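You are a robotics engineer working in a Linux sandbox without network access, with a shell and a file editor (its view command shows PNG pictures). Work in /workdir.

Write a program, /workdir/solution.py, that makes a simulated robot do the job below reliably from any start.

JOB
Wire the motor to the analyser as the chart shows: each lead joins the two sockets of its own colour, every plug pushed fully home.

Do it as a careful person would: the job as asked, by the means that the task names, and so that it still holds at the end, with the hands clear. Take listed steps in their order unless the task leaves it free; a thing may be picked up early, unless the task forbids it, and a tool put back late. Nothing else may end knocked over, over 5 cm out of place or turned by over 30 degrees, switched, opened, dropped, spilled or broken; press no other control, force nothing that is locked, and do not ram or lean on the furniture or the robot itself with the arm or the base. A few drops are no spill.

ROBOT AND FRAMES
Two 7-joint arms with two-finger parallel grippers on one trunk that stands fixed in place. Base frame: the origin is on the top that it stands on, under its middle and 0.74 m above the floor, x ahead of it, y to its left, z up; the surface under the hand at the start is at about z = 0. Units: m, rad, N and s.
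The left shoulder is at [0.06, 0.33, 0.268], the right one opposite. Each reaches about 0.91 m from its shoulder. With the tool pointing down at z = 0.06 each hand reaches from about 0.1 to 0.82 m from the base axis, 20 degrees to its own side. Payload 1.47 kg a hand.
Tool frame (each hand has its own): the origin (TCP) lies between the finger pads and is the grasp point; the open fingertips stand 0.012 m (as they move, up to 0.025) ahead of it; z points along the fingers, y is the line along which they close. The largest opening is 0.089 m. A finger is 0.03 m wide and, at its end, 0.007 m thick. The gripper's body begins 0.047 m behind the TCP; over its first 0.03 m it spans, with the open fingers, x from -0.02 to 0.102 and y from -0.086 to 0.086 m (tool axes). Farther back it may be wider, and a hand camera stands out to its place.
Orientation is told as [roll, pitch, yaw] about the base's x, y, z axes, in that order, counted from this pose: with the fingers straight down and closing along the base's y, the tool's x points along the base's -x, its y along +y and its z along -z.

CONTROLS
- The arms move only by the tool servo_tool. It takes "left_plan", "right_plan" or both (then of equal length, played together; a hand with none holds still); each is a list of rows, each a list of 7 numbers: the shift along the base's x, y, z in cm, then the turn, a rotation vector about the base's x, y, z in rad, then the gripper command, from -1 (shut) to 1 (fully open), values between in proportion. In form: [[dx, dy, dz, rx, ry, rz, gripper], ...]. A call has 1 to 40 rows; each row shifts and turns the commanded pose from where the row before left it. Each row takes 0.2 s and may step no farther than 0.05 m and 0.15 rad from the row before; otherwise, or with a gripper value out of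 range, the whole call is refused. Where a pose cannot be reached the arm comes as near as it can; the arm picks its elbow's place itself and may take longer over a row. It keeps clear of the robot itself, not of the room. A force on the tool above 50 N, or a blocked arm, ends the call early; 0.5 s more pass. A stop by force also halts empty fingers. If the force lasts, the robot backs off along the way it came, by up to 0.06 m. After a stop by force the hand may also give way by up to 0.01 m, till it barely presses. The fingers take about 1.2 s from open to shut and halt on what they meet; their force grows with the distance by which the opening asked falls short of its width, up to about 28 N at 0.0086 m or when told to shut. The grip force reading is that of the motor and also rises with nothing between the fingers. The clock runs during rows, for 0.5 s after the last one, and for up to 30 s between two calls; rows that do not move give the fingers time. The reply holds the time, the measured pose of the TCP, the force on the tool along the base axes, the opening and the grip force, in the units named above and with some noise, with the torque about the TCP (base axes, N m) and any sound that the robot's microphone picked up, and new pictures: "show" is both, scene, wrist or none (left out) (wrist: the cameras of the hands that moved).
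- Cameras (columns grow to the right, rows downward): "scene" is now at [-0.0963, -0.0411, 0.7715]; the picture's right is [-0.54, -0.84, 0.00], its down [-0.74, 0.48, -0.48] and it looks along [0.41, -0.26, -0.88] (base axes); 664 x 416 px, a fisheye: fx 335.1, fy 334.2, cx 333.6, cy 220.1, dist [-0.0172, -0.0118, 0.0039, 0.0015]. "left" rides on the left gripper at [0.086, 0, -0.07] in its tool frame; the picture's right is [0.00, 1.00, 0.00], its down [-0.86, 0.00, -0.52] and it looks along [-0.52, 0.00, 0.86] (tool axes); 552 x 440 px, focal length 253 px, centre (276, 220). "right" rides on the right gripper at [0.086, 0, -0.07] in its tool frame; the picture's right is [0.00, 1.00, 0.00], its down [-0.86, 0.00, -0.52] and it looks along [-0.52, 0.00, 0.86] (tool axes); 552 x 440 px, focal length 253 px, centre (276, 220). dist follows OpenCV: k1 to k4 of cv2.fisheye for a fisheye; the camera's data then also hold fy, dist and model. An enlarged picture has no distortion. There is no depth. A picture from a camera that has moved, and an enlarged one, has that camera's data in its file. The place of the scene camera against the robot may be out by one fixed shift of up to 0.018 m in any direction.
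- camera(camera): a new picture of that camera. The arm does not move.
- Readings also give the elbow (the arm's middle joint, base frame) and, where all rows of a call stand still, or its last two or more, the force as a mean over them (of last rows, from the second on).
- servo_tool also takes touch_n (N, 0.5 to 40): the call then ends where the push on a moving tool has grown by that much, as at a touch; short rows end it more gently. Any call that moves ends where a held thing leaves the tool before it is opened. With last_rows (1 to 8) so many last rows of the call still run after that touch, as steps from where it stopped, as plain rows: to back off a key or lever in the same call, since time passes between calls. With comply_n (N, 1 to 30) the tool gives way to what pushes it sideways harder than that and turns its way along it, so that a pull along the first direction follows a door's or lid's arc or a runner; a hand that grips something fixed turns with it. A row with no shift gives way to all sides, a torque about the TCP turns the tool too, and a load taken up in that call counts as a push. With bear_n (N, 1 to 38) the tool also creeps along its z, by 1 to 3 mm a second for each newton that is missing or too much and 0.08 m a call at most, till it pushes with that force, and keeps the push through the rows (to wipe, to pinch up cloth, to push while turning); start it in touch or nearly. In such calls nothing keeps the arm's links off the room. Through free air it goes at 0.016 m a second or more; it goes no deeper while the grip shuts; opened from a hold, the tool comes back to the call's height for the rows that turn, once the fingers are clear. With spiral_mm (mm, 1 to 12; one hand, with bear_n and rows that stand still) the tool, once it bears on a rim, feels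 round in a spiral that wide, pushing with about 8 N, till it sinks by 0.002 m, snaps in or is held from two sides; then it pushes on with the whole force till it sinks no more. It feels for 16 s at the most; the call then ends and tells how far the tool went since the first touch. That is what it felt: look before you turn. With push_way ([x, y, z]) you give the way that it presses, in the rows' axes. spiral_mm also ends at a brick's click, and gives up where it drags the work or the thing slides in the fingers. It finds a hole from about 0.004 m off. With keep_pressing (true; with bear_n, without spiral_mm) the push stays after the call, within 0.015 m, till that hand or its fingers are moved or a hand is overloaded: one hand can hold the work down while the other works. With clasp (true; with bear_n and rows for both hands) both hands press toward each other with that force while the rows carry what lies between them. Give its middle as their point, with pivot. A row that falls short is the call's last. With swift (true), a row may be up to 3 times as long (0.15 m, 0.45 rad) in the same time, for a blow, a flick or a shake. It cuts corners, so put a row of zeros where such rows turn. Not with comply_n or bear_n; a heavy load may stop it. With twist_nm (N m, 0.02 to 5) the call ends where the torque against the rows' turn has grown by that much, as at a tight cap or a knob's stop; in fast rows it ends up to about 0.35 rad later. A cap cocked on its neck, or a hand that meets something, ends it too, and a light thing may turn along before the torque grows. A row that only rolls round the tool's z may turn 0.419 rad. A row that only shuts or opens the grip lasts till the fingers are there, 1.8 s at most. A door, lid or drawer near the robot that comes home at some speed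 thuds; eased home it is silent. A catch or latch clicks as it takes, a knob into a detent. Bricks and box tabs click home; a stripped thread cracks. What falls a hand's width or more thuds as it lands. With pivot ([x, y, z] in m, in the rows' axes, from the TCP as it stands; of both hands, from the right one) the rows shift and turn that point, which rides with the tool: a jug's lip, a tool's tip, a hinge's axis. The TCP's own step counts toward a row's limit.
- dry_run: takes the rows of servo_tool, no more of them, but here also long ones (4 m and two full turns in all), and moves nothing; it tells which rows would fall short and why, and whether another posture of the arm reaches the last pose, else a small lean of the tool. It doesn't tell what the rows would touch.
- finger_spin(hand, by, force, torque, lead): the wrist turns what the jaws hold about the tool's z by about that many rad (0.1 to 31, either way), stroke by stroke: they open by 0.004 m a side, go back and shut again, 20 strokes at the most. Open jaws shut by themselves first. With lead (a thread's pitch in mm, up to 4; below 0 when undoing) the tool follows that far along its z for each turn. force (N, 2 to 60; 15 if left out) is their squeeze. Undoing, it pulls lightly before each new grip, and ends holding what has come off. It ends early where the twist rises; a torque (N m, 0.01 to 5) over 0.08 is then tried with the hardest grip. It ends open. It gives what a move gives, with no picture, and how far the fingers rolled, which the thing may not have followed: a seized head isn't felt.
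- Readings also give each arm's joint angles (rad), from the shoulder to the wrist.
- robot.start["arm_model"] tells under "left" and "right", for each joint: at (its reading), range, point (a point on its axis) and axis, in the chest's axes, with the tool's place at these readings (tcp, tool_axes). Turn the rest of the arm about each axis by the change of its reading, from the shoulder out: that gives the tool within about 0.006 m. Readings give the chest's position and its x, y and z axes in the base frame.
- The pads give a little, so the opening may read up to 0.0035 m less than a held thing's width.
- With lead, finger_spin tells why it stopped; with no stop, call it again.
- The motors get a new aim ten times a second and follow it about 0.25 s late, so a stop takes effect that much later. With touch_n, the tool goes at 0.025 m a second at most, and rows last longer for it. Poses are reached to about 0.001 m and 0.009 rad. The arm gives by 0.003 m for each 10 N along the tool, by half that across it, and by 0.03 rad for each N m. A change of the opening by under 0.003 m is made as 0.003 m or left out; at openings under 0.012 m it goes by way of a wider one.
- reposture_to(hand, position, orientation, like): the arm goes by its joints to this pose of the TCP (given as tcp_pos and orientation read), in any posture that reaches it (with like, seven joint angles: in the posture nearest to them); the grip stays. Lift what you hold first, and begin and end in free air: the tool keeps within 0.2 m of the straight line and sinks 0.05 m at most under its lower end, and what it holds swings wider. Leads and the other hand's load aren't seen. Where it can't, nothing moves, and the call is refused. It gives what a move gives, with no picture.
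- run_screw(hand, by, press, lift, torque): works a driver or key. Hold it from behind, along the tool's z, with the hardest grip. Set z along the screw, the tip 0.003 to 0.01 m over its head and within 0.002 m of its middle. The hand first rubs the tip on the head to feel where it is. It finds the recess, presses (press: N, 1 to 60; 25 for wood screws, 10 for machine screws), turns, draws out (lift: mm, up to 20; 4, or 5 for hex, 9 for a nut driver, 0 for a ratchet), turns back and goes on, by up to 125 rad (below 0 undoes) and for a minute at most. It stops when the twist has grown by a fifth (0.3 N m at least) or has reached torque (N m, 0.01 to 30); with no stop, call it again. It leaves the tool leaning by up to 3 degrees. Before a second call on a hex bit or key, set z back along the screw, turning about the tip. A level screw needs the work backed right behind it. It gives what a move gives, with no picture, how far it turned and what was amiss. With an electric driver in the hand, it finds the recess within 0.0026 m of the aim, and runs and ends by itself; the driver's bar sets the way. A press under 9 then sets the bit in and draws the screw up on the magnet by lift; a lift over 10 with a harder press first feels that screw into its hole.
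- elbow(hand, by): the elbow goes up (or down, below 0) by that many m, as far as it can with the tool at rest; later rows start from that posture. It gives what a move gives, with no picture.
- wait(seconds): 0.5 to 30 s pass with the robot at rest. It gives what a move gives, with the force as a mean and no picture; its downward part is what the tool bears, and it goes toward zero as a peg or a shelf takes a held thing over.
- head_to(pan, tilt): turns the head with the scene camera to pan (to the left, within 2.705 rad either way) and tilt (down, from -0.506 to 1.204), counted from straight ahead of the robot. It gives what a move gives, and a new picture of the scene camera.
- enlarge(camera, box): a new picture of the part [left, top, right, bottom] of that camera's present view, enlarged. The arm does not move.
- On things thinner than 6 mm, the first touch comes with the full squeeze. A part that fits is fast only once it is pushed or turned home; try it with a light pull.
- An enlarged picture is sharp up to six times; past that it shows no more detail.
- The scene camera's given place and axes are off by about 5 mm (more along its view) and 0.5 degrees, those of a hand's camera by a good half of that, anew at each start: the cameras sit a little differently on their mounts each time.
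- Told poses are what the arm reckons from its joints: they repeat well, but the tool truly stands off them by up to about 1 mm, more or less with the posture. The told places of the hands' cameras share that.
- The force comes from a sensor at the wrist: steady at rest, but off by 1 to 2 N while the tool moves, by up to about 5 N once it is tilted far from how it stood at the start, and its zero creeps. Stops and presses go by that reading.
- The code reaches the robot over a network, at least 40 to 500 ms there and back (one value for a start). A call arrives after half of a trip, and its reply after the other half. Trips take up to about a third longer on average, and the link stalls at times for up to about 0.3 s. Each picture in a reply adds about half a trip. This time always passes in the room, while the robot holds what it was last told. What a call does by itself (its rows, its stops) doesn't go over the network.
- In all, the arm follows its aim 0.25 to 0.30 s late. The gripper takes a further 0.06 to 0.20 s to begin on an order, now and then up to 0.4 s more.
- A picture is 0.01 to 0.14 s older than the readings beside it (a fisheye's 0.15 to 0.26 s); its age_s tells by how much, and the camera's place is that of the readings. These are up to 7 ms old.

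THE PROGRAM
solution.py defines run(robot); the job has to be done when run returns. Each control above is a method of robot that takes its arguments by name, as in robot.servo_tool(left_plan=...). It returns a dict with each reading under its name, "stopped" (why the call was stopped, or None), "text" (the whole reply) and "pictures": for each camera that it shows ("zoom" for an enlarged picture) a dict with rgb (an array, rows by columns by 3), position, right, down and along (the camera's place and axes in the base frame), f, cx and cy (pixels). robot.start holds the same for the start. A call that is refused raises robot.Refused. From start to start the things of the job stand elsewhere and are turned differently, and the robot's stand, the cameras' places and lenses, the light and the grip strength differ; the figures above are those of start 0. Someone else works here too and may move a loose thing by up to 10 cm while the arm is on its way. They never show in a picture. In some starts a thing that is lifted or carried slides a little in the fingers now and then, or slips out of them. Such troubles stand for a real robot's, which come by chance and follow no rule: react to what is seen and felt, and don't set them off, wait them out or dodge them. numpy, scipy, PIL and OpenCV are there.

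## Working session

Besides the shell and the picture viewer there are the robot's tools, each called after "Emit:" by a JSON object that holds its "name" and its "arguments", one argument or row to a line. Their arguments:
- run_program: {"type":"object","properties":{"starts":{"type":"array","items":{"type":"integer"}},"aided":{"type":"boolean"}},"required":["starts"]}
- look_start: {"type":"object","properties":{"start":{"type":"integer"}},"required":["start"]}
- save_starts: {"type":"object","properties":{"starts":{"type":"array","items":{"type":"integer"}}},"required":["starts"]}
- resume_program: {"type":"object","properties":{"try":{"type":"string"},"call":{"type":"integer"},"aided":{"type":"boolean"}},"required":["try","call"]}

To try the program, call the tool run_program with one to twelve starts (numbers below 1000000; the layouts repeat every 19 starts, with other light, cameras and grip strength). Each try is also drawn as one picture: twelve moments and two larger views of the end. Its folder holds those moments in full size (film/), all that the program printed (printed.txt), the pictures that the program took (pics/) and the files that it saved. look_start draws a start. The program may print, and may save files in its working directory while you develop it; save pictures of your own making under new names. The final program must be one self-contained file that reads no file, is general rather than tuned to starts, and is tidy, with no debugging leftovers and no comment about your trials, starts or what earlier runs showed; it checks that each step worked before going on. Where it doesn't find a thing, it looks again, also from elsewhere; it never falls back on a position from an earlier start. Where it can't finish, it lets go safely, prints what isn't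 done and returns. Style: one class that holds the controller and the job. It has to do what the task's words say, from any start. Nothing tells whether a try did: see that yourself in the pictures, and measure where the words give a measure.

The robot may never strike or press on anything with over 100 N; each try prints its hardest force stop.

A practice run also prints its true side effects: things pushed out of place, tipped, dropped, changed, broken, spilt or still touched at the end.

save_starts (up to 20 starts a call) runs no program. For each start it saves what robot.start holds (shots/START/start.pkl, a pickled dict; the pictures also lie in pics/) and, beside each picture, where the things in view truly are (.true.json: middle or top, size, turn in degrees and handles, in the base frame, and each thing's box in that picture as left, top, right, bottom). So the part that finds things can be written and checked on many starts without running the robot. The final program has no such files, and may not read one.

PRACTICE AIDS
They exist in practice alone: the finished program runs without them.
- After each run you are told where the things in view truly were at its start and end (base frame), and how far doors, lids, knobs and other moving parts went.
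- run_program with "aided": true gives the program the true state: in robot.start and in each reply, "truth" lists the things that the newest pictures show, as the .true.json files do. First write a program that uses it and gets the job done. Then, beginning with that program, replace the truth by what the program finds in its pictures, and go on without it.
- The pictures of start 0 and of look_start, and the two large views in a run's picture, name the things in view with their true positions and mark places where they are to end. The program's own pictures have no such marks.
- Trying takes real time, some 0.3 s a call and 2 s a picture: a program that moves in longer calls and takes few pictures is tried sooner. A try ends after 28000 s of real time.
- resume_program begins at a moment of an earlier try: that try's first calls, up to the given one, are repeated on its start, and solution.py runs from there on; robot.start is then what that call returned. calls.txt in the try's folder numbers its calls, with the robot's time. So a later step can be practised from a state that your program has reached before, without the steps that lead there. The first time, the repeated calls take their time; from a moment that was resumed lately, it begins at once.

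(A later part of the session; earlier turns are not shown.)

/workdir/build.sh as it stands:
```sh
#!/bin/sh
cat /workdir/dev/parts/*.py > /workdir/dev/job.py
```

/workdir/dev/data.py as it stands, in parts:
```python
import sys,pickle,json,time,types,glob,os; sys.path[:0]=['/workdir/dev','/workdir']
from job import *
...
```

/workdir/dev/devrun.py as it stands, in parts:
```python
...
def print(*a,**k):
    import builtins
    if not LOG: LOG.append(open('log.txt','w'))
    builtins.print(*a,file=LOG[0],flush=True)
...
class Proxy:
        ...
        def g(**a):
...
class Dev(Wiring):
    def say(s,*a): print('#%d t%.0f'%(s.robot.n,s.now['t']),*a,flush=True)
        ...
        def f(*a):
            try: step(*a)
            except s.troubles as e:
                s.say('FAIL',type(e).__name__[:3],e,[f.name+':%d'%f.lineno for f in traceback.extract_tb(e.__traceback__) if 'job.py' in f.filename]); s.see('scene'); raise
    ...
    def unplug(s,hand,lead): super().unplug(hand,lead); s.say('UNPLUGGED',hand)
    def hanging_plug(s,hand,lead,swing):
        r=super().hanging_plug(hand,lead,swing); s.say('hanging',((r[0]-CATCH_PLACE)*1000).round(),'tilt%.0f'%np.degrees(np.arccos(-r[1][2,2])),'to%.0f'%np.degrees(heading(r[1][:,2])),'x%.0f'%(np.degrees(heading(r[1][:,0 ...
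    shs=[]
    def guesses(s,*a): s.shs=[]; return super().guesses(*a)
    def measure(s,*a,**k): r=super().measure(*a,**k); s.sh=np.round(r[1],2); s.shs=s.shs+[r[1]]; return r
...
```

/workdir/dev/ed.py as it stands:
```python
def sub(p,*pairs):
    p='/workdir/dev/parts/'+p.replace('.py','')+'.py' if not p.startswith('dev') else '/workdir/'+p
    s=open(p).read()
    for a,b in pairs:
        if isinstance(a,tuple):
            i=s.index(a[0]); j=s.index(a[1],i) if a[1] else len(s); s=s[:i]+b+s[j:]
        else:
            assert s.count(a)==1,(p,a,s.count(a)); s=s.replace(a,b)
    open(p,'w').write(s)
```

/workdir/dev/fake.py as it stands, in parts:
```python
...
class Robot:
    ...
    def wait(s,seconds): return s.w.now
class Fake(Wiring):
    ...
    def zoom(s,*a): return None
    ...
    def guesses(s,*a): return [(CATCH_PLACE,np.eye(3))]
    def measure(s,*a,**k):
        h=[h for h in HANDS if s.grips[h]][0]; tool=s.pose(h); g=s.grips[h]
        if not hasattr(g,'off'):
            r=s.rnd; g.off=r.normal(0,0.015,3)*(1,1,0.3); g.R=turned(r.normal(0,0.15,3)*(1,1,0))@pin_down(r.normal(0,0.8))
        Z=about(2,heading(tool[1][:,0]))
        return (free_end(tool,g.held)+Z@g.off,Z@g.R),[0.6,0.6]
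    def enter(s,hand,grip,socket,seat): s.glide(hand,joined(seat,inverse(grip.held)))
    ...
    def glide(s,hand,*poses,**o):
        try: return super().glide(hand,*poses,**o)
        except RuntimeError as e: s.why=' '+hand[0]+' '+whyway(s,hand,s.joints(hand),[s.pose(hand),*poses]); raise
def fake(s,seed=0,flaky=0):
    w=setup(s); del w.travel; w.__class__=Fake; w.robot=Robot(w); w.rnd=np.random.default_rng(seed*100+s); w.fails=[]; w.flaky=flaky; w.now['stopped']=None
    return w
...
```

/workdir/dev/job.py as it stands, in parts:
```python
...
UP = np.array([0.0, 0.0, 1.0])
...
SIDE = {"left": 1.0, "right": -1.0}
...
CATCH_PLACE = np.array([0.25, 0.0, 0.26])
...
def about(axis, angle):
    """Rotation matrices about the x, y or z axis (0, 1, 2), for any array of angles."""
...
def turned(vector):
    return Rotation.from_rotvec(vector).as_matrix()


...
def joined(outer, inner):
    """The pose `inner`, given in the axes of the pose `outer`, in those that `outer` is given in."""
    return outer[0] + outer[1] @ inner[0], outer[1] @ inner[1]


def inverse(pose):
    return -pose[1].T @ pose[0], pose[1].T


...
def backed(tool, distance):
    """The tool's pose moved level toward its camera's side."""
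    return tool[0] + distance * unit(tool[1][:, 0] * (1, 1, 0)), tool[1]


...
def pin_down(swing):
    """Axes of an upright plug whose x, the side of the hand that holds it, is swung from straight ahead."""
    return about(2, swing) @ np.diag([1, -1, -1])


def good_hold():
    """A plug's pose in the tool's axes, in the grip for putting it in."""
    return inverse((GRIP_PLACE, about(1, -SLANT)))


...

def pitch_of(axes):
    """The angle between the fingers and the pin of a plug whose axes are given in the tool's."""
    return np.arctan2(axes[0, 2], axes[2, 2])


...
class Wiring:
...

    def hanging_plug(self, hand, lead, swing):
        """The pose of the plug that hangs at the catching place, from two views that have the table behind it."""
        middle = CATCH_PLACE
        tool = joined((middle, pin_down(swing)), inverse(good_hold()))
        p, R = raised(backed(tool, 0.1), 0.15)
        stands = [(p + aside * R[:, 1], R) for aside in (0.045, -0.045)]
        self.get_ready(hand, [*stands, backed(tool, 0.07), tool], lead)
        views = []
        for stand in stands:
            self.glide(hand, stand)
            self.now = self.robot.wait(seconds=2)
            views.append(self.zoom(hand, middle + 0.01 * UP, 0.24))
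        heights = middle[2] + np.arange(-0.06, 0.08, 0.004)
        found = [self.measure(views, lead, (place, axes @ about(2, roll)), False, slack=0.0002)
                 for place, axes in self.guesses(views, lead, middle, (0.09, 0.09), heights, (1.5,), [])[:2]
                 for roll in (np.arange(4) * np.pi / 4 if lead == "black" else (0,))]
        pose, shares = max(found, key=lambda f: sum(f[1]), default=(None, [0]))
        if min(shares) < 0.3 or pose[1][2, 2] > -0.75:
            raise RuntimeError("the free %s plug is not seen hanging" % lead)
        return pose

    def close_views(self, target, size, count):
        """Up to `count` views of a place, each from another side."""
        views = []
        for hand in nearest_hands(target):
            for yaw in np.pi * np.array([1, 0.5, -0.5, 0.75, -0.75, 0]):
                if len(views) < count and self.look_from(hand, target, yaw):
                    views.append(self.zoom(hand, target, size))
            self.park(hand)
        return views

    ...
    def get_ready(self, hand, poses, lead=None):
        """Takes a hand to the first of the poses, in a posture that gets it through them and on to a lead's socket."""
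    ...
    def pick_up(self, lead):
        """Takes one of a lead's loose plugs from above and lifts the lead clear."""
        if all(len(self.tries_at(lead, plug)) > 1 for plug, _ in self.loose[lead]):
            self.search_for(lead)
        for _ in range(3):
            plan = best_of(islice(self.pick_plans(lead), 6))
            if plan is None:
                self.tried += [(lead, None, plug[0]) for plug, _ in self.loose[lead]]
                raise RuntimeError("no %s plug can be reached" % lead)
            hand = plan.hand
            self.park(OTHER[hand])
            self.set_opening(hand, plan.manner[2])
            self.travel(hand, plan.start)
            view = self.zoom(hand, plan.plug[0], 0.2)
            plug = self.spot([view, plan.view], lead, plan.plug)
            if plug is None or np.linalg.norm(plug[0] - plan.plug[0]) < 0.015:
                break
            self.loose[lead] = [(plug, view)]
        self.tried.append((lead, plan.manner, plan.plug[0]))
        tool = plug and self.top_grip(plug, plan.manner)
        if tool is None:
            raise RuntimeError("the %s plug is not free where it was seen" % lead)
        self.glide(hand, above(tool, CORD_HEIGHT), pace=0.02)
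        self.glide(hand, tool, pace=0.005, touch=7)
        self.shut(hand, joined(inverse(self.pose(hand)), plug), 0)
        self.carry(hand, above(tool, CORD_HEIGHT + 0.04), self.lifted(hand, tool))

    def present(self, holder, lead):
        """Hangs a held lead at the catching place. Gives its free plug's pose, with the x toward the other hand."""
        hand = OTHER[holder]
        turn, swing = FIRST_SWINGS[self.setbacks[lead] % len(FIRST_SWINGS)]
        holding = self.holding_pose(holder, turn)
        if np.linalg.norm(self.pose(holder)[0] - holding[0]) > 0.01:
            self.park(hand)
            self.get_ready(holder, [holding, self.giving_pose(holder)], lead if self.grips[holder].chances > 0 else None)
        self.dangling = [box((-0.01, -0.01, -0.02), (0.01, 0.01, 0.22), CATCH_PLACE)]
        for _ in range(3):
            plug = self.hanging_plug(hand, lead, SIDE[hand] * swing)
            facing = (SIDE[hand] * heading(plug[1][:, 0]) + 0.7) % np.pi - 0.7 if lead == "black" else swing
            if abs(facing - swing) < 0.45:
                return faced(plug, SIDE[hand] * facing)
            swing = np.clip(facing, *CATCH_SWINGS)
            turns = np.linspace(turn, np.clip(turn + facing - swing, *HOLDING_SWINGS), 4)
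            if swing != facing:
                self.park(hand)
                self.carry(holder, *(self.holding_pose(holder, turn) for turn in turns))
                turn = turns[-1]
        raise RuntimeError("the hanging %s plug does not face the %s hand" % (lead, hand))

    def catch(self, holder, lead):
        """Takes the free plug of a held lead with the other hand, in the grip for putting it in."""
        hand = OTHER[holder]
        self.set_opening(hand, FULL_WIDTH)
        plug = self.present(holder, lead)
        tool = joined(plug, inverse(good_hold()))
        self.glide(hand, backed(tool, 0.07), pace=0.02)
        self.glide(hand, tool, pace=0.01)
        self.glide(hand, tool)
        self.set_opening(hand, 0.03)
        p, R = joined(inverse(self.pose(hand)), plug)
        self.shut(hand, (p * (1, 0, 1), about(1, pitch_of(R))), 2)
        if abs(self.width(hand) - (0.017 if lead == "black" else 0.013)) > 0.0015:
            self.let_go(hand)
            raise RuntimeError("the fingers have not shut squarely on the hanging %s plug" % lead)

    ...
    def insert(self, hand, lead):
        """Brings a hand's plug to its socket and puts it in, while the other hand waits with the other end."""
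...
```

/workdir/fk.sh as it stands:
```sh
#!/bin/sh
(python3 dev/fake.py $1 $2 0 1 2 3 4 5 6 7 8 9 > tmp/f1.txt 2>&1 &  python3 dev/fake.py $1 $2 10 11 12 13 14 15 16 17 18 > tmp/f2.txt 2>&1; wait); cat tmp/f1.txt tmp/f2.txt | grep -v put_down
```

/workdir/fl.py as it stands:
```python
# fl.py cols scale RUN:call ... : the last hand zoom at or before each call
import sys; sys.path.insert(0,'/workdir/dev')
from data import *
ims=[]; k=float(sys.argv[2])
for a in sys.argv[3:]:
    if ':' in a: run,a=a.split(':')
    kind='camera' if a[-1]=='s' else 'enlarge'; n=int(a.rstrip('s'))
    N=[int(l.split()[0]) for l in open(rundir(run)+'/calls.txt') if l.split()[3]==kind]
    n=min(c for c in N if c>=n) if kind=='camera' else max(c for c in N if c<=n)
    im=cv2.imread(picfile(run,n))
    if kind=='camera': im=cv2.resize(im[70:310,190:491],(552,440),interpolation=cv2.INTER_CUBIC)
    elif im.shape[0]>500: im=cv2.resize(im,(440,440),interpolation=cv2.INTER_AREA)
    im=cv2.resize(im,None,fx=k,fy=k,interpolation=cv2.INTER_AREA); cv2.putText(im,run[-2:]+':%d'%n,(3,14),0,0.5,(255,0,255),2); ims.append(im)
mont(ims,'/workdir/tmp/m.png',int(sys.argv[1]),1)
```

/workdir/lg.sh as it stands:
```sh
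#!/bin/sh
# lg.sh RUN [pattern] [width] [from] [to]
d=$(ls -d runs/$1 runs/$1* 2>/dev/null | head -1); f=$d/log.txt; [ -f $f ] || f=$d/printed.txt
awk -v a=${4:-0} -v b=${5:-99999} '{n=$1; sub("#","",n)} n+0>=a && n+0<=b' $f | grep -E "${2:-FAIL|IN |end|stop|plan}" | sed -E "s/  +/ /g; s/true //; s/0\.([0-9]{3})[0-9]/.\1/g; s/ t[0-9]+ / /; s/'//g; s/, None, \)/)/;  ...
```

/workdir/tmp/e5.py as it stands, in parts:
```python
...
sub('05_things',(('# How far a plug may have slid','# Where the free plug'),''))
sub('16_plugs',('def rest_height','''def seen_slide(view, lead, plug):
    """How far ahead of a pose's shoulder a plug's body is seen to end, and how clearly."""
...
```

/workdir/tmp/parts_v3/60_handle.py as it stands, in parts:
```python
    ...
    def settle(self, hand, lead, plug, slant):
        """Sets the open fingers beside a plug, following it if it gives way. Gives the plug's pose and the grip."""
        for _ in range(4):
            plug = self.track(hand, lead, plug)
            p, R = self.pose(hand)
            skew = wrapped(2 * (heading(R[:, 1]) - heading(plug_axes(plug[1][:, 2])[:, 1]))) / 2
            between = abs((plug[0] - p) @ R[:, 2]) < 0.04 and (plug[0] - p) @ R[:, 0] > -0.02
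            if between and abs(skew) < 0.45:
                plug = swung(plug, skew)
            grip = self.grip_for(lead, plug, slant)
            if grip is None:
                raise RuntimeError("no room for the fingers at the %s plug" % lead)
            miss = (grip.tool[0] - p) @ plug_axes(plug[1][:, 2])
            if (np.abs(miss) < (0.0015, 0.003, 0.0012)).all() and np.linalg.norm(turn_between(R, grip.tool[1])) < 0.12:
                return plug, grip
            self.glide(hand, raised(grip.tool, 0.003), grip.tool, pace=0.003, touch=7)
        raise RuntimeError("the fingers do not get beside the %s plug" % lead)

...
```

```bash
cd /workdir; python3 fl.py 4 0.6 023_start38:182 023_start38:539 036:111 024_start51:858
```

```text
(no output)
```

View /workdir/tmp/m.png

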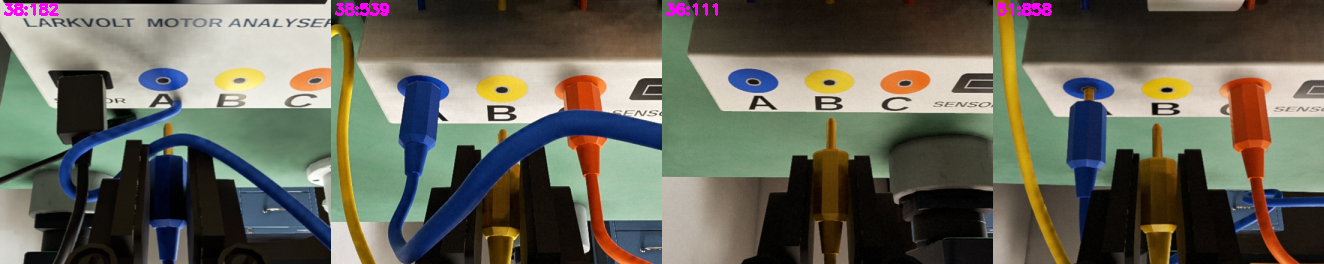

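```bash
cd /workdir; cat > tmp/e7.py <<'E'
import sys; sys.path.insert(0,'/workdir/dev')
from ed import sub
sub('16_plugs',('def pitch_of','''def catching_pose(plug):
    """The tool's pose for taking a hanging plug. The hand follows the plug's lean only so far."""
    p, R = plug
    lean = np.arcsin(R[2, 0])
    axes = R @ about(1, np.clip(lean, -0.23, 0.3) - lean)
    return joined((p + 0.016 * (axes - R)[:, 2], axes), inverse(good_hold()))


def pitch_of'''))
sub('50_find',(('    def hanging_plug','    def close_views'),'''    def hanging_plug(self, hand, lead, swing):
        """The pose of the plug at the catching place, or None. Two views have the table behind it, a third is level."""
        tool = catching_pose((CATCH_PLACE, pin_down(swing)))
        p, R = backed(tool, 0.1)
        stands = [(p + 0.15 * UP + aside * R[:, 1], R) for aside in (0.045, -0.045)] + [(p, R)]
        self.get_ready(hand, [*stands, tool], lead)
        self.now = self.robot.wait(seconds=4)
        views = []
        for stand in stands:
            self.glide(hand, stand)
            views.append(self.zoom(hand, CATCH_PLACE + 0.01 * UP, 0.22))
        heights = CATCH_PLACE[2] + np.arange(-0.06, 0.08, 0.004)
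        found = [self.measure(views, lead, (place, axes @ about(2, roll)), False, slack=0.0003)
                 for place, axes in self.guesses(views[:2], lead, CATCH_PLACE, (0.09, 0.09), heights, (1.15, 1.5), [])[:2]
                 for roll in (np.arange(4) * np.pi / 4 if lead == "black" else (0,))]
        pose, shares = max(found, key=lambda f: sum(f[1]), default=(None, [0]))
        return pose if np.median(shares) > 0.3 and sum(shares) > 0.9 and pose[1][2, 2] < -0.75 else None

'''))
sub('58_lead',('''        for _ in range(3):
            plug = self.hanging_plug(hand, lead, SIDE[hand] * swing)
''','''        for _ in range(4):
            plug = self.hanging_plug(hand, lead, SIDE[hand] * swing)
            if plug is None:
                continue
'''),
('"the hanging %s plug does not face the %s hand"','"the %s plug is not seen hanging before the %s hand"'),
('''        tool = joined(plug, inverse(good_hold()))
        self.glide(hand, backed(tool, 0.07), pace=0.02)
        self.glide(hand, tool, pace=0.01)
''','''        tool = catching_pose(plug)
        self.glide(hand, backed(tool, 0.06), tool, pace=0.01)
'''))
sub('dev/devrun.py',("r=super().hanging_plug(hand,lead,swing); s.say(","r=super().hanging_plug(hand,lead,swing)\n        if r is None: s.say('hanging NONE',np.round(max(s.shs,key=sum,default=[]),2)); return\n        s.say("))
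sub('dev/fake.py',("g.R=turned(r.normal(0,0.15,3)*(1,1,0))@pin_down(r.normal(0,0.8))","g.R=turned(r.normal(0,0.08,3)*(1,1,0))@pin_down(r.normal(0,1.0 if g.chances>0 else 0.3))@about(1,-0.38*(g.chances>0))"),("[0.6,0.6]","[0.6,0.6,0.6]"))
E
python3 tmp/e7.py; ./build.sh; python3 - <<'E'
import sys; sys.path.insert(0,'/workdir/dev')
from data import *
for a in (-0.44,0,0.44):
    plug=np.zeros(3),pin_down(0)@about(1,a); t=catching_pose(plug); print(a,'pin',plug[1][:,2],'tool lean',np.degrees(np.arccos(-t[1][2,2])),'slant',np.degrees(pitch_of(joined(inverse(t),plug)[1])))
E
./fk.sh 2 0 | grep -v "in 8"
```

```text
-0.44 pin [-0.4259  0.     -0.9048] tool lean 48.12845479098916 slant 22.918311805232932
0 pin [ 0.  0. -1.] tool lean 34.950425502980224 slant 34.950425502980224
0.44 pin [ 0.4259  0.     -0.9048] tool lean 17.761691649055543 slant 42.97183463481175
     1 ora:the arm's way is not free[catch] l post4:-19@1.0
```

Emit:
{"name": "run_program", "arguments": {
  "starts": [41,38],
  "aided": true
}}

```text
start 41: the program ran to its end; ended at 1345 s after 729 calls; force stops 0; side effects: c lead is still touched; c lead is still touched; picture: runs/037_start41/film.png
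truly, at the start (base frame, m): blue phase lead middle [0.409, -0.269, 0.003]; blue phase plug middle [0.317, -0.213, 0.006], turned 69.0 degrees; blue phase plug middle [0.302, -0.252, 0.006], turned 69.0 degrees; yellow phase lead middle [0.446, 0.405, 0.003]; yellow phase plug middle [0.338, 0.412, 0.006], turned 98.0 degrees; yellow phase plug middle [0.343, 0.37, 0.006], turned 98.0 degrees; orange phase lead middle [0.383, 0.21, 0.02]; orange phase plug middle [0.346, 0.253, 0.006], turned 56.0 degrees; orange phase plug middle [0.323, 0.218, 0.006], turned 56.0 degrees; sensor lead middle [0.36, -0.365, 0.003]; sensor plug middle [0.275, -0.301, 0.006], turned 64.0 degrees; sensor plug middle [0.257, -0.339, 0.006], turned 64.0 degrees; wiring chart middle [0.531, 0.077, 0.133], turned -88.0 degrees; motor test rig middle [0.25, 0.013, 0.027], turned -91.0 degrees
truly, at the end (base frame, m): blue phase lead middle [0.229, 0.043, 0.08]; blue phase plug middle [0.216, 0.138, 0.055], turned -62.0 degrees; blue phase plug middle [0.214, -0.05, 0.055], turned -88.0 degrees; yellow phase lead middle [0.219, 0.02, 0.068]; yellow phase plug middle [0.215, 0.108, 0.055], turned -83.0 degrees; yellow phase plug middle [0.213, -0.08, 0.055], turned -124.0 degrees; orange phase lead middle [0.251, -0.001, 0.548]; orange phase plug middle [0.249, 0.049, 0.582], turned 0.0 degrees; orange phase plug middle [0.237, 0.001, 0.41], turned 81.0 degrees; sensor lead middle [0.151, 0.025, 0.102]; sensor plug middle [0.214, -0.018, 0.058], turned -92.0 degrees; sensor plug middle [0.215, 0.046, 0.058], turned -90.0 degrees; motor test rig middle [0.25, 0.013, 0.027], turned -91.0 degrees; wiring chart middle [0.531, 0.077, 0.133], turned -88.0 degrees

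start 38: the program ran to its end; ended at 950 s after 478 calls; force stops 0; side effects: a lead is still touched; picture: runs/037_start38/film.png
truly, at the start (base frame, m): blue phase lead middle [0.315, -0.232, 0.004]; blue phase plug middle [0.255, -0.146, 0.006], turned 81.0 degrees; blue phase plug middle [0.248, -0.187, 0.006], turned 81.0 degrees; yellow phase lead middle [0.308, 0.246, 0.003]; yellow phase plug middle [0.211, 0.294, 0.006], turned 75.0 degrees; yellow phase plug middle [0.2, 0.253, 0.006], turned 75.0 degrees; orange phase lead middle [0.301, 0.138, 0.003]; orange phase plug middle [0.194, 0.155, 0.006], turned 92.0 degrees; orange phase plug middle [0.196, 0.113, 0.006], turned 92.0 degrees; sensor lead middle [0.254, -0.234, 0.003]; sensor plug middle [0.153, -0.196, 0.006], turned 102.0 degrees; sensor plug middle [0.161, -0.237, 0.006], turned 102.0 degrees; motor test rig middle [0.375, -0.053, 0.027], turned -91.0 degrees; wiring chart middle [0.613, -0.073, 0.133], turned -101.0 degrees
truly, at the end (base frame, m): blue phase lead middle [0.24, 0.001, 0.457]; blue phase plug middle [0.232, 0.055, 0.548], turned 17.0 degrees; blue phase plug middle [0.24, 0.007, 0.301], turned 89.0 degrees; yellow phase lead middle [0.287, -0.042, 0.098]; yellow phase plug middle [0.337, -0.146, 0.055], turned -140.0 degrees; yellow phase plug middle [0.341, 0.042, 0.054], turned -89.0 degrees; orange phase lead middle [0.301, 0.138, 0.003]; orange phase plug middle [0.194, 0.155, 0.006], turned 92.0 degrees; orange phase plug middle [0.196, 0.113, 0.006], turned 92.0 degrees; sensor lead middle [0.255, -0.232, 0.003]; sensor plug middle [0.154, -0.195, 0.006], turned 106.0 degrees; sensor plug middle [0.161, -0.237, 0.006], turned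 102.0 degrees; motor test rig middle [0.375, -0.053, 0.027], turned -91.0 degrees; wiring chart middle [0.613, -0.073, 0.133], turned -101.0 degrees
```

```bash
cd /workdir; for s in 41 38; do echo == $s; ./lg.sh 037_start$s 'FAIL|IN |end|stop|blocked|CAUGHT|UNPL|hanging|refus|pop' 150; done
```

```text
== 41
#42 hanging NONE [0.11 0.24 0. ]
#50 hanging [-15. -22. -7.] tilt5 to130 x115 [0.83 0.71 0.64] | err [-1.3 -2.9 -0.2] yaw253 tilt85
#55 CAUGHT right w.013 [-11.1 0.0 30.7] b35.0 | err [-1.1 -2.9 -0.2] yaw253 tilt85
#81 hanging NONE [0.29 0.62 0.03]
#89 hanging [22. -5. 1.] tilt20 to-129 x34 [0.63 0.59 0.5 ] | err [-1.6 1.5 0.1] yaw56 tilt71
#94 CAUGHT left w.013 [-10.3 0.0 32.0] b31.2 | err [0.5 1.4 0.1] yaw55 tilt70
#144 IN (yellow, motor) | err [-0.9 -0.8 -1. ] yaw7 tilt89
#191 IN (yellow, analyser) | err [ 0.3 -1.8 -1. ] yaw-30 tilt89
#220 hanging [10. 21. -5.] tilt5 to-61 x74 [0.58 0.51 0.43] | err [-1.6 0.9 0. ] yaw75 tilt85
#225 CAUGHT left w.016 [-11.5 0.0 31.3] b35.1 | err [ 0.3 -0.1 -0.1] yaw74 tilt85
#251 hanging [-19. 0. -5.] tilt17 to51 x46 [0.46 0.59 0.44] | err [-0.9 -2.7 -0.3] yaw229 tilt74
#261 hanging [-20. -2. -6.] tilt15 to40 x68 [0.29 0.38 0.56] | err [-2.2 -4.2 -1.1] yaw229 tilt74
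#266 FAIL the fingers have not shut squarely on the hanging black plug [advance, catch]
#278 hanging [-18. 0. -5.] tilt19 to77 x63 [0.56 0.38 0.59] | err [-0.5 -1.5 -0.2] yaw251 tilt73
#288 hanging [-17. -1. -6.] tilt17 to67 x73 [0.42 0.53 0.42] | err [-0.5 -1.9 -0.8] yaw251 tilt73
#293 CAUGHT right w.016 [-10.5 0.0 31.3] b31.0 | err [-1.9 -2.1 -0.8] yaw253 tilt73
#345 IN (black, analyser) | err [-0.4 -0.8 -1.5] yaw-1 tilt89
#391 IN (black, motor) | err [-1.1 -1.3 -1.5] yaw-1 tilt89
#420 hanging [-14. 20. -3.] tilt6 to-120 x63 [0.6 0.64 0.59] | err [-1.2 1.2 -0.1] yaw106 tilt86
#425 CAUGHT left w.013 [-11.4 0.0 30.3] b35.2 | err [-0.2 1.2 -0.2] yaw106 tilt85
#451 hanging NONE [0.62 0.21 0.04]
#459 hanging [ 9. 7. -1.] tilt18 to115 x145 [0.54 0.65 0.39] | err [-0.3 -3.5 0.9] yaw-72 tilt73
#464 CAUGHT right w.013 [-10.5 0.0 32.4] b31.3 | err [-0.6 -3.5 1. ] yaw-72 tilt73
#521 IN (blue, analyser) | err [ 0.4 -1.8 -1. ] yaw3 tilt89
#560 IN (blue, motor) | err [-0.8 -0.8 -1. ] yaw28 tilt89
#590 hanging NONE []
#598 hanging NONE []
#606 hanging NONE []
#614 hanging NONE []
#614 FAIL the orange plug is not seen hanging before the right hand [advance, catch, present]
#628 hanging NONE []
#636 hanging NONE []
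#644 hanging NONE []
#652 hanging NONE []
#652 FAIL the orange plug is not seen hanging before the right hand [advance, catch, present]
#666 hanging NONE []
#674 hanging NONE []
#682 hanging NONE []
#690 hanging NONE []
#690 FAIL the orange plug is not seen hanging before the right hand [advance, catch, present]
#704 hanging NONE []
#712 hanging NONE []
#720 hanging NONE []
#728 hanging NONE []
#728 FAIL the orange plug is not seen hanging before the right hand [advance, catch, present]
#729 end 6 {yellow: 0, black: 1, blue: 0, orange: 4}
== 38
#41 hanging [16. 29. -1.] tilt5 to-45 x26 [0.78 0.79 0.61] | err [1.4 1.9 1.5] yaw74 tilt85
#46 CAUGHT left w.013 [-11.1 0.0 31.2] b34.7 | err [0.5 1.9 1.4] yaw74 tilt85
#72 hanging [-19. 1. -4.] tilt15 to43 x32 [0.81 0.74 0.74] | err [-1.7 0.5 -0. ] yaw227 tilt76
#77 CAUGHT right w.013 [-11.6 0.0 30.9] b35.1 | err [-0. 0.6 0.1] yaw227 tilt76
#130 IN (yellow, analyser) | err [-1. -0.3 -1. ] yaw-51 tilt89
#178 IN (yellow, motor) | err [-1.4 0.7 0. ] yaw-2 tilt89
#207 hanging [16. 25. 19.] tilt38 to158 x161 [0.53 0.75 0.42] | err [1. 1.3 0.8] yaw63 tilt53
#212 CAUGHT left w.013 [-11.3 0.0 31.2] b34.8 | err [0.2 1.4 0.7] yaw63 tilt53
#238 hanging [-24. 1. 19.] tilt29 to-26 x167 [0.86 0.73 0.84] | err [-1.3 1.2 0.5] yaw214 tilt61
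#243 CAUGHT right w.013 [-10.7 0.0 30.9] b35.1 | err [ 2.6 -15.9 -0.7] yaw211 tilt62
#274 FAIL the pin does not meet the rigs face [advance, insert, enter]
#324 IN (blue, motor) | err [-1.9 0.7 -1. ] yaw-10 tilt89
#332 FAIL the blue socket of the analyser is not seen [advance, insert, enter, look_at_socket]
 #343 [heard: pop]
#344 UNPLUGGED left
#377 hanging NONE [0.76 0.86 0.81]
#385 hanging NONE [0.8 0.87 0.81]
#393 hanging NONE [0.78 0.86 0.79]
#401 hanging NONE [0.8 0.85 0.81]
#401 FAIL the blue plug is not seen hanging before the right hand [advance, catch, present]
#415 hanging NONE [0.89 0.81 0.6 ]
#423 hanging NONE [0.86 0.84 0.56]
#431 hanging NONE [0.85 0.75 0.63]
#439 hanging NONE [0.87 0.77 0.58]
#439 FAIL the blue plug is not seen hanging before the right hand [advance, catch, present]
#453 hanging NONE [0.75 0.63 0.64]
#461 hanging NONE [0.61 0.78 0.64]
#469 hanging NONE [0.6 0.81 0.62]
#477 hanging NONE [0.59 0.79 0.63]
#477 FAIL the blue plug is not seen hanging before the right hand [advance, catch, present]
#478 end 2 {yellow: 0, black: 0, blue: 5, orange: 0}
```

```bash
cd /workdir; python3 fl.py 4 0.62 037_start41:38 037_start41:40 037_start41:42 037_start41:81 037_start41:590 037_start41:614s 037_start41:261 037_start41:266s 037_start38:207 037_start38:238 037_start38:243 037_start38:274 037_start38:332 037_start38:373 037_start38:377 037_start38:401s; ./lg.sh 037_start38 'look|peck|touch' 170 243 335
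```

```text
#262 look [-10.8 1.3 20.9] b34.1 err [14.8 -1.3 5.3] yaw-63 tilt89 z26.3 way [48.8 0.2] blind [0.3 1.9] [0.21 0.43 0.65 0.64]
#273 peck [-0.8 -0.1 2.6]
#274 look [-10.8 1.6 21.5] b34.1 err [14.8 -1.4 4.6] yaw-62 tilt88 z4.6 way [19.7 0.8] blind [8.7 1.4] [0.16 0.38 0.75 0.43]
#288 look [-11.3 -0.4 30.7] b34.9 err [1.9 0.1 0.3] yaw-12 tilt89 z16.3 way [31.6 -1.1] blind [ 0.1 -0.4] [0.28 0.53 0.55 0.71]
#295 peck [-0.4 0.2 -3.8]
#296 look [-11.3 -0.7 30.7] b35.1 err [ 1.7 -0.2 0.3] yaw-12 tilt89 z0.3 way [7.5 0. ] blind [ 4.5 -0.1] [0.2 0.41 0.54 0.48]
#309 peck [ 0.1 -0.5 -7.9]
#332 FAIL the blue socket of the analyser is not seen [advance, insert, enter, look_at_socket]
```

View /workdir/tmp/m.png

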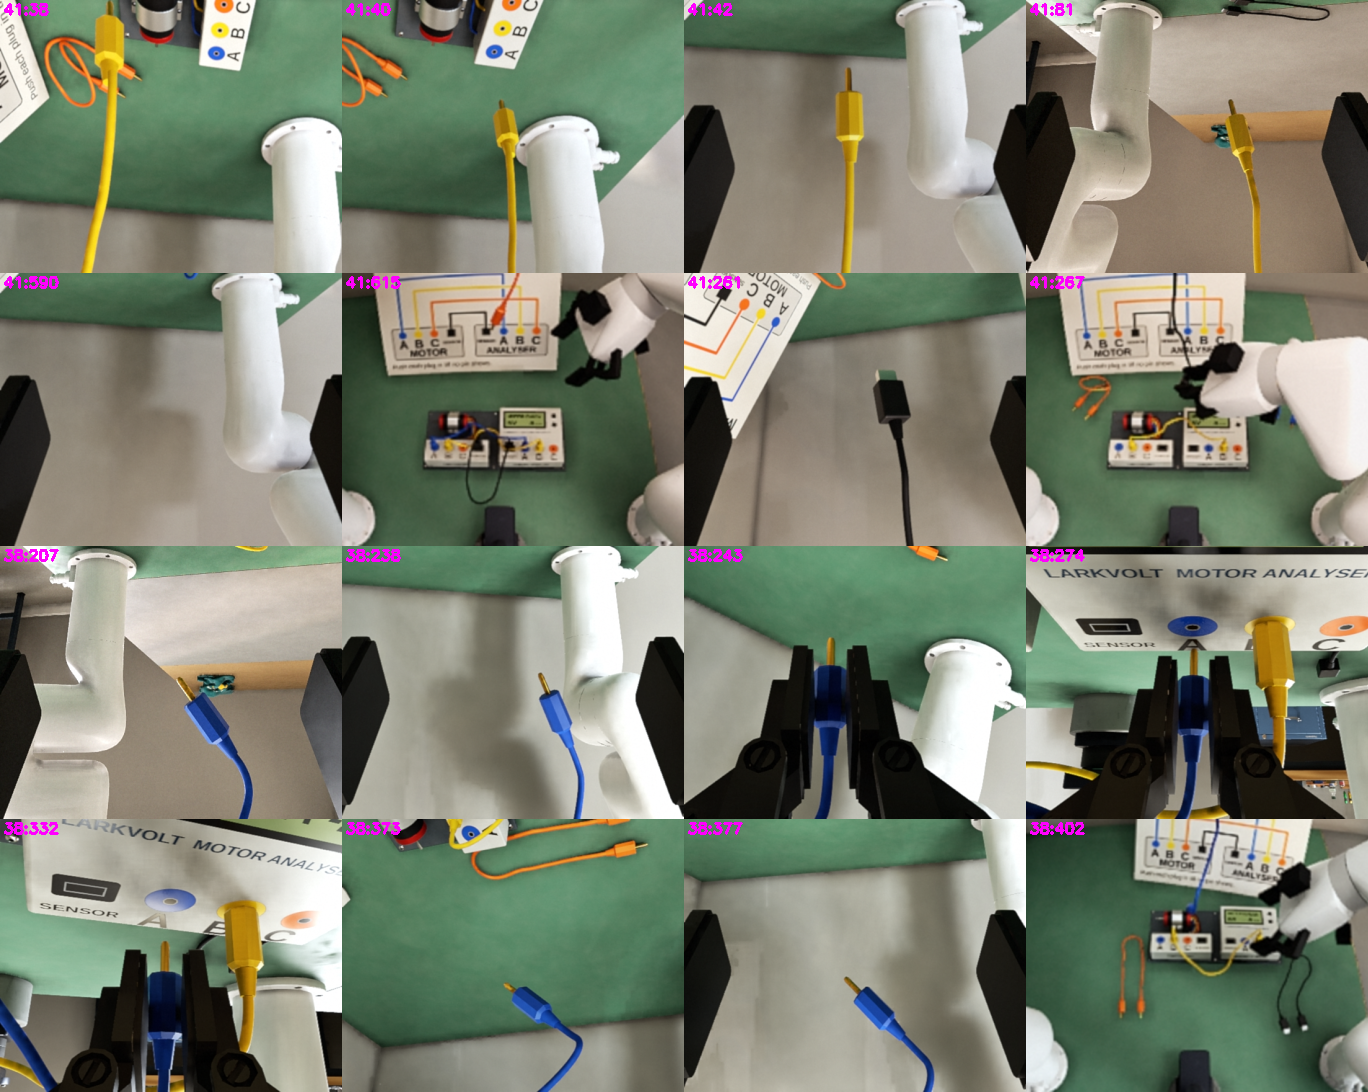

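```bash
cd /workdir; ls; wc -l dev/parts/*.py; cat dev/parts/00_head.py dev/parts/05_things.py dev/parts/10_geometry.py
```

```text
__pycache__
build.sh
ca.py
dev
fk.sh
fl.py
lg.sh
mont.py
ov.py
pics
runs
sc.py
shots
show.py
solution.py
start0
tmp
   56 dev/parts/00_head.py
   61 dev/parts/05_things.py
  106 dev/parts/10_geometry.py
   25 dev/parts/12_views.py
  214 dev/parts/14_vision.py
  106 dev/parts/16_plugs.py
   30 dev/parts/20_class.py
  237 dev/parts/30_arm.py
   33 dev/parts/40_look.py
  110 dev/parts/45_survey.py
  142 dev/parts/50_find.py
  112 dev/parts/55_plan.py
  110 dev/parts/58_lead.py
  156 dev/parts/60_handle.py
   82 dev/parts/70_job.py
 1580 total
"""Wires the motor to the analyser: every lead into the two sockets of its colour."""
from itertools import islice, permutations, product
from types import SimpleNamespace

import cv2
import numpy as np
from scipy.spatial.transform import Rotation

HANDS = ("left", "right")
UP = np.array([0.0, 0.0, 1.0])
STILL = np.zeros(6)

# How hard the arm holds the tool against a push from below and from the side (N/m).
STIFFNESS, SIDE_STIFFNESS = 2700, 8000

# The arm at zero angles, from its shoulder.
MIRROR = {"left": -1.0, "right": 1.0}
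ELBOW = np.array([0.0525, 0.0, 0.293])
WRIST = np.array([-0.025, 0.0, 0.6355])
TCP = np.array([-0.101, 0.0, 0.8823])
JOINT_POINTS = np.array([[0, 0, 0], [0, 0, 0], [0, 0, 0], ELBOW, WRIST, WRIST, TCP])
TOOL_AT_ZERO = np.diag([-1.0, -1.0, 1.0])
TOOL_DOWN = np.diag([-1.0, 1.0, -1.0])
PARKED = np.array([0.5, -0.2, -0.45, 1.7, -0.1, 1.65, -1.5])

# Balls that fill the links (link, x, y, z, radius) and the gripper's body (tool x, y, z, radius).
LINK_BALLS = np.array([
    [0, 0, 0, -0.245, 0.065], [0, 0, 0, -0.19, 0.052], [0, 0, 0, -0.14, 0.052],
    [1, 0, 0, -0.08, 0.054], [1, 0, 0, 0, 0.056], [1, 0, 0.05, 0, 0.052],
    [2, 0, 0.09, 0, 0.055], [2, 0, 0.09, 0.06, 0.052], [2, 0, 0.085, 0.125, 0.055],
    [2, 0, 0.01, 0.135, 0.054], [2, 0, 0, 0.19, 0.05],
    [3, 0.015, 0, 0.24, 0.052], [3, 0.0525, 0, 0.293, 0.054],
    [4, 0.0525, -0.075, 0.293, 0.052], [4, 0.015, -0.075, 0.345, 0.05],
    [4, -0.025, -0.07, 0.395, 0.052], [4, -0.025, -0.01, 0.41, 0.048],
    [5, -0.025, 0, 0.47, 0.044], [5, -0.025, -0.01, 0.52, 0.046],
    [5, -0.025, -0.045, 0.575, 0.04], [5, -0.025, -0.055, 0.6355, 0.044],
    [6, -0.025, 0, 0.6355, 0.046], [6, -0.101, 0, 0.62, 0.046],
    [6, -0.09, 0, 0.665, 0.048], [6, -0.101, 0, 0.71, 0.043]])
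HAND_BALLS = np.array([
    [0, 0.018, -0.135, 0.039], [0, -0.018, -0.135, 0.039], [0, 0.022, -0.1, 0.036], [0, -0.022, -0.1, 0.036],
    [0, 0.024, -0.068, 0.033], [0, -0.024, -0.068, 0.033], [0, 0.05, -0.165, 0.012], [0, -0.05, -0.165, 0.012],
    [-0.046, 0, -0.095, 0.018], [-0.046, 0, -0.11, 0.018], [0.093, 0, -0.082, 0.021], [0.06, 0, -0.105, 0.014],
    [0, 0.055, -0.045, 0.014], [0, -0.055, -0.045, 0.014], [0, 0.03, -0.028, 0.016], [0, -0.03, -0.028, 0.016]])
BULK = np.vstack([HAND_BALLS, [0, 0, -0.18, 0.055], [0, 0, -0.26, 0.065]])
BALL_LINK = np.r_[LINK_BALLS[:, 0].astype(int), np.full(len(HAND_BALLS), 7)]
BALL_RADIUS = np.r_[LINK_BALLS[:, 4], HAND_BALLS[:, 3]]
BALL_MARGIN = np.where(BALL_LINK < 7, 0.02, 0.006)
SELF_PAIRS = np.nonzero((BALL_LINK[:, None] <= 2) & (BALL_LINK[None, :] >= 5))

# The gripper: the middles of the pads' round tip corners, and balls that fill a finger (y from its pad).
FULL_WIDTH = 0.0888
PAD_CORNERS = np.array([[-0.011, 0.0, 0.021], [0.011, 0.0, 0.021]])
FINGER_BALLS = np.array([[x, 0.0045, z, 0.0045] for x in (-0.011, 0, 0.011) for z in (0.021, 0.012, 0.002, -0.01)]
                        + [[0, 0.008, z, 0.009] for z in (0.003, -0.008)])
CAMERA_PLACE = np.array([0.086, 0.0, -0.07])

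# The camera post between the arms, and the height below which cords may arch.
POST_BOXES = [((-0.05, -0.05, 0), (0.045, 0.05, 0.05)), ((-0.1, -0.035, 0.05), (0.068, 0.035, 0.115)),
              ((-0.16, -0.035, 0.1), (0.02, 0.035, 0.9))]
CORD_HEIGHT = 0.16

# The rig, from the middle of its foot: x away from the row of sockets, y toward the motor.
FACE = 0.044
ROW = -0.037
ROUND_SOCKETS = {"motor": (0.125, 0.095, 0.065), "analyser": (-0.064, -0.094, -0.124)}
FLAT_SOCKETS = {"motor": 0.0325, "analyser": -0.032}
RIG_BOXES = [((-0.072, -0.155, 0), (0.072, 0.155, 0.008)), ((-0.063, -0.146, 0), (0.06, 0.146, FACE)),
             ((0.005, 0.05, 0), (0.06, 0.15, 0.053))]

# The chart: half its width, the length of its board, and how far that leans back.
CHART_HALF, CHART_LENGTH, CHART_LEAN = 0.21, 0.283, 0.36

# Hue of each paint in degrees: where it starts, is sure, stops being sure and ends.
HUES = {"blue": (190, 203, 240, 255), "yellow": (37, 43, 64, 74), "orange": (4, 10, 33, 39),
        "gold": (15, 28, 62, 80), "green": (85, 105, 170, 185)}
PHASES = ("blue", "yellow", "orange")

LEADS = ("yellow", "black", "blue", "orange")
PIN = {"black": 0.009, "blue": 0.014, "yellow": 0.014, "orange": 0.014}

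# A plug in its socket: body and boot.
STANDING_BOXES = [((-0.0065, -0.0075, 0), (0.0065, 0.0075, 0.024)), ((-0.004, -0.004, 0), (0.004, 0.004, 0.036))]

# Each hand serves the block on its own side.
BLOCK = {"left": "motor", "right": "analyser"}
OTHER = {"left": "right", "right": "left"}
SIDE = {"left": 1.0, "right": -1.0}

# Places round the rig, in its axes, at which a lost plug is looked for.
HIDING_PLACES = np.array([(-0.1, 0.1, 0), (-0.1, -0.1, 0), (0.05, 0.2, 0), (0.05, -0.2, 0), (0.08, 0, 0),
                          (-0.15, 0.3, 0), (-0.15, -0.3, 0)])

# How far edges are looked for, step by step, from a rough and from a good guess.
ROUGH = (0.008, 0.006, 0.005, 0.004, 0.003, 0.002, 0.0012)
NEAR = (0.004, 0.003, 0.002, 0.0012, 0.0008)

# The grip for putting a plug in: the angle between fingers and pin, and the TCP in the plug's axes.
SLANT = 0.61
GRIP_PLACE = np.array([0.011, 0.0, -0.031])

# Where the free plug of a lifted lead is to hang. A hand's swing is the direction of its camera's side, from
# straight ahead toward its own side: the ranges for holding and for catching, and the pairs that are tried first.
CATCH_PLACE = np.array([0.25, 0.0, 0.26])
HOLDING_SWINGS, CATCH_SWINGS = (0.45, 2.0), (0.5, 1.95)
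FIRST_SWINGS = ((1.57, 1.4), (1.9, 1.0), (1.2, 1.8))

# Heights of the TCP: at the end of a lift, when crossing the row of sockets, and when waiting behind it.
LIFTED, CROSSING, WAITING = 0.42, 0.27, 0.18

# The distance between two hands on one lead at which the cord is slack and the hands are clear of each other.
SPAN = 0.22

# How far across the row from where a hole is seen the pin is tried, one after the other.
DITHER = (0, 0.0013, -0.0013, 0.0026, -0.0026, 0.0039, -0.0039, 0.0006, -0.0006)

AMPLE = 0.006
MOST_SETBACKS = 12

def unit(v):
    v = np.asarray(v, float)
    return v / np.maximum(np.linalg.norm(v, axis=-1, keepdims=True), 1e-12)


def about(axis, angle):
    """Rotation matrices about the x, y or z axis (0, 1, 2), for any array of angles."""
    angle = np.asarray(angle, float)
    out = np.zeros(angle.shape + (3, 3))
    i, j = (axis + 1) % 3, (axis + 2) % 3
    out[..., axis, axis] = 1
    out[..., i, i] = out[..., j, j] = np.cos(angle)
    out[..., j, i] = np.sin(angle)
    out[..., i, j] = -out[..., j, i]
    return out


def apply(R, v):
    return (R @ np.asarray(v, float)[..., None])[..., 0]


def turned(vector):
    return Rotation.from_rotvec(vector).as_matrix()


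def turn_between(a, b):
    return Rotation.from_matrix(b @ a.T).as_rotvec()


def joined(outer, inner):
    """The pose `inner`, given in the axes of the pose `outer`, in those that `outer` is given in."""
    return outer[0] + outer[1] @ inner[0], outer[1] @ inner[1]


def inverse(pose):
    return -pose[1].T @ pose[0], pose[1].T


def raised(pose, height):
    return pose[0] + height * UP, pose[1]


def above(pose, height):
    return np.r_[pose[0][:2], height], pose[1]


def backed(tool, distance):
    """The tool's pose moved level toward its camera's side."""
    return tool[0] + distance * unit(tool[1][:, 0] * (1, 1, 0)), tool[1]


def between(start, end, part):
    return start[0] + part * (end[0] - start[0]), turned(part * turn_between(start[1], end[1])) @ start[1]


def wrapped(angle):
    return (angle + np.pi) % (2 * np.pi) - np.pi


def heading(v):
    return np.arctan2(v[1], v[0])


def tool_axes(yaw, lean):
    """Fingers leaning toward the camera's side, which faces the robot at yaw 0."""
    return about(2, yaw) @ about(1, lean) @ TOOL_DOWN


def nearest_hands(point):
    return HANDS if point[1] > 0 else HANDS[::-1]


def best_of(plans):
    """The first plan with ample room, else the roomiest one that has any."""
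    best = None
    for plan in plans:
        if plan.room > (best.room + 0.002 if best else 0):
            best = plan
            if best.room > AMPLE:
                break
    return best


def box(low, high, origin=(0, 0, 0), axes=np.eye(3)):
    low, high = np.array(low, float), np.array(high, float)
    return origin + axes @ (low + high) / 2, axes, (high - low) / 2


def box_gap(points, boxes):
    """Signed distance from each point to the nearest box."""
    gap = np.full(points.shape[:-1], np.inf)
    for centre, axes, half in boxes:
        out = np.abs((points - centre) @ axes) - half
        gap = np.minimum(gap, np.sqrt((np.maximum(out, 0) ** 2).sum(-1)) + np.minimum(out.max(-1), 0))
    return gap


def steps(poses, shift, turn):
    """The straight way through the poses in short steps, without the first pose."""
    out = []
    for start, end in zip(poses, poses[1:]):
        length = max(np.linalg.norm(end[0] - start[0]) / shift, np.linalg.norm(turn_between(start[1], end[1])) / turn)
        n = int(np.ceil(max(length, 1e-6)))
        out += [between(start, end, part) for part in np.arange(1, n + 1) / n]
    return out
```

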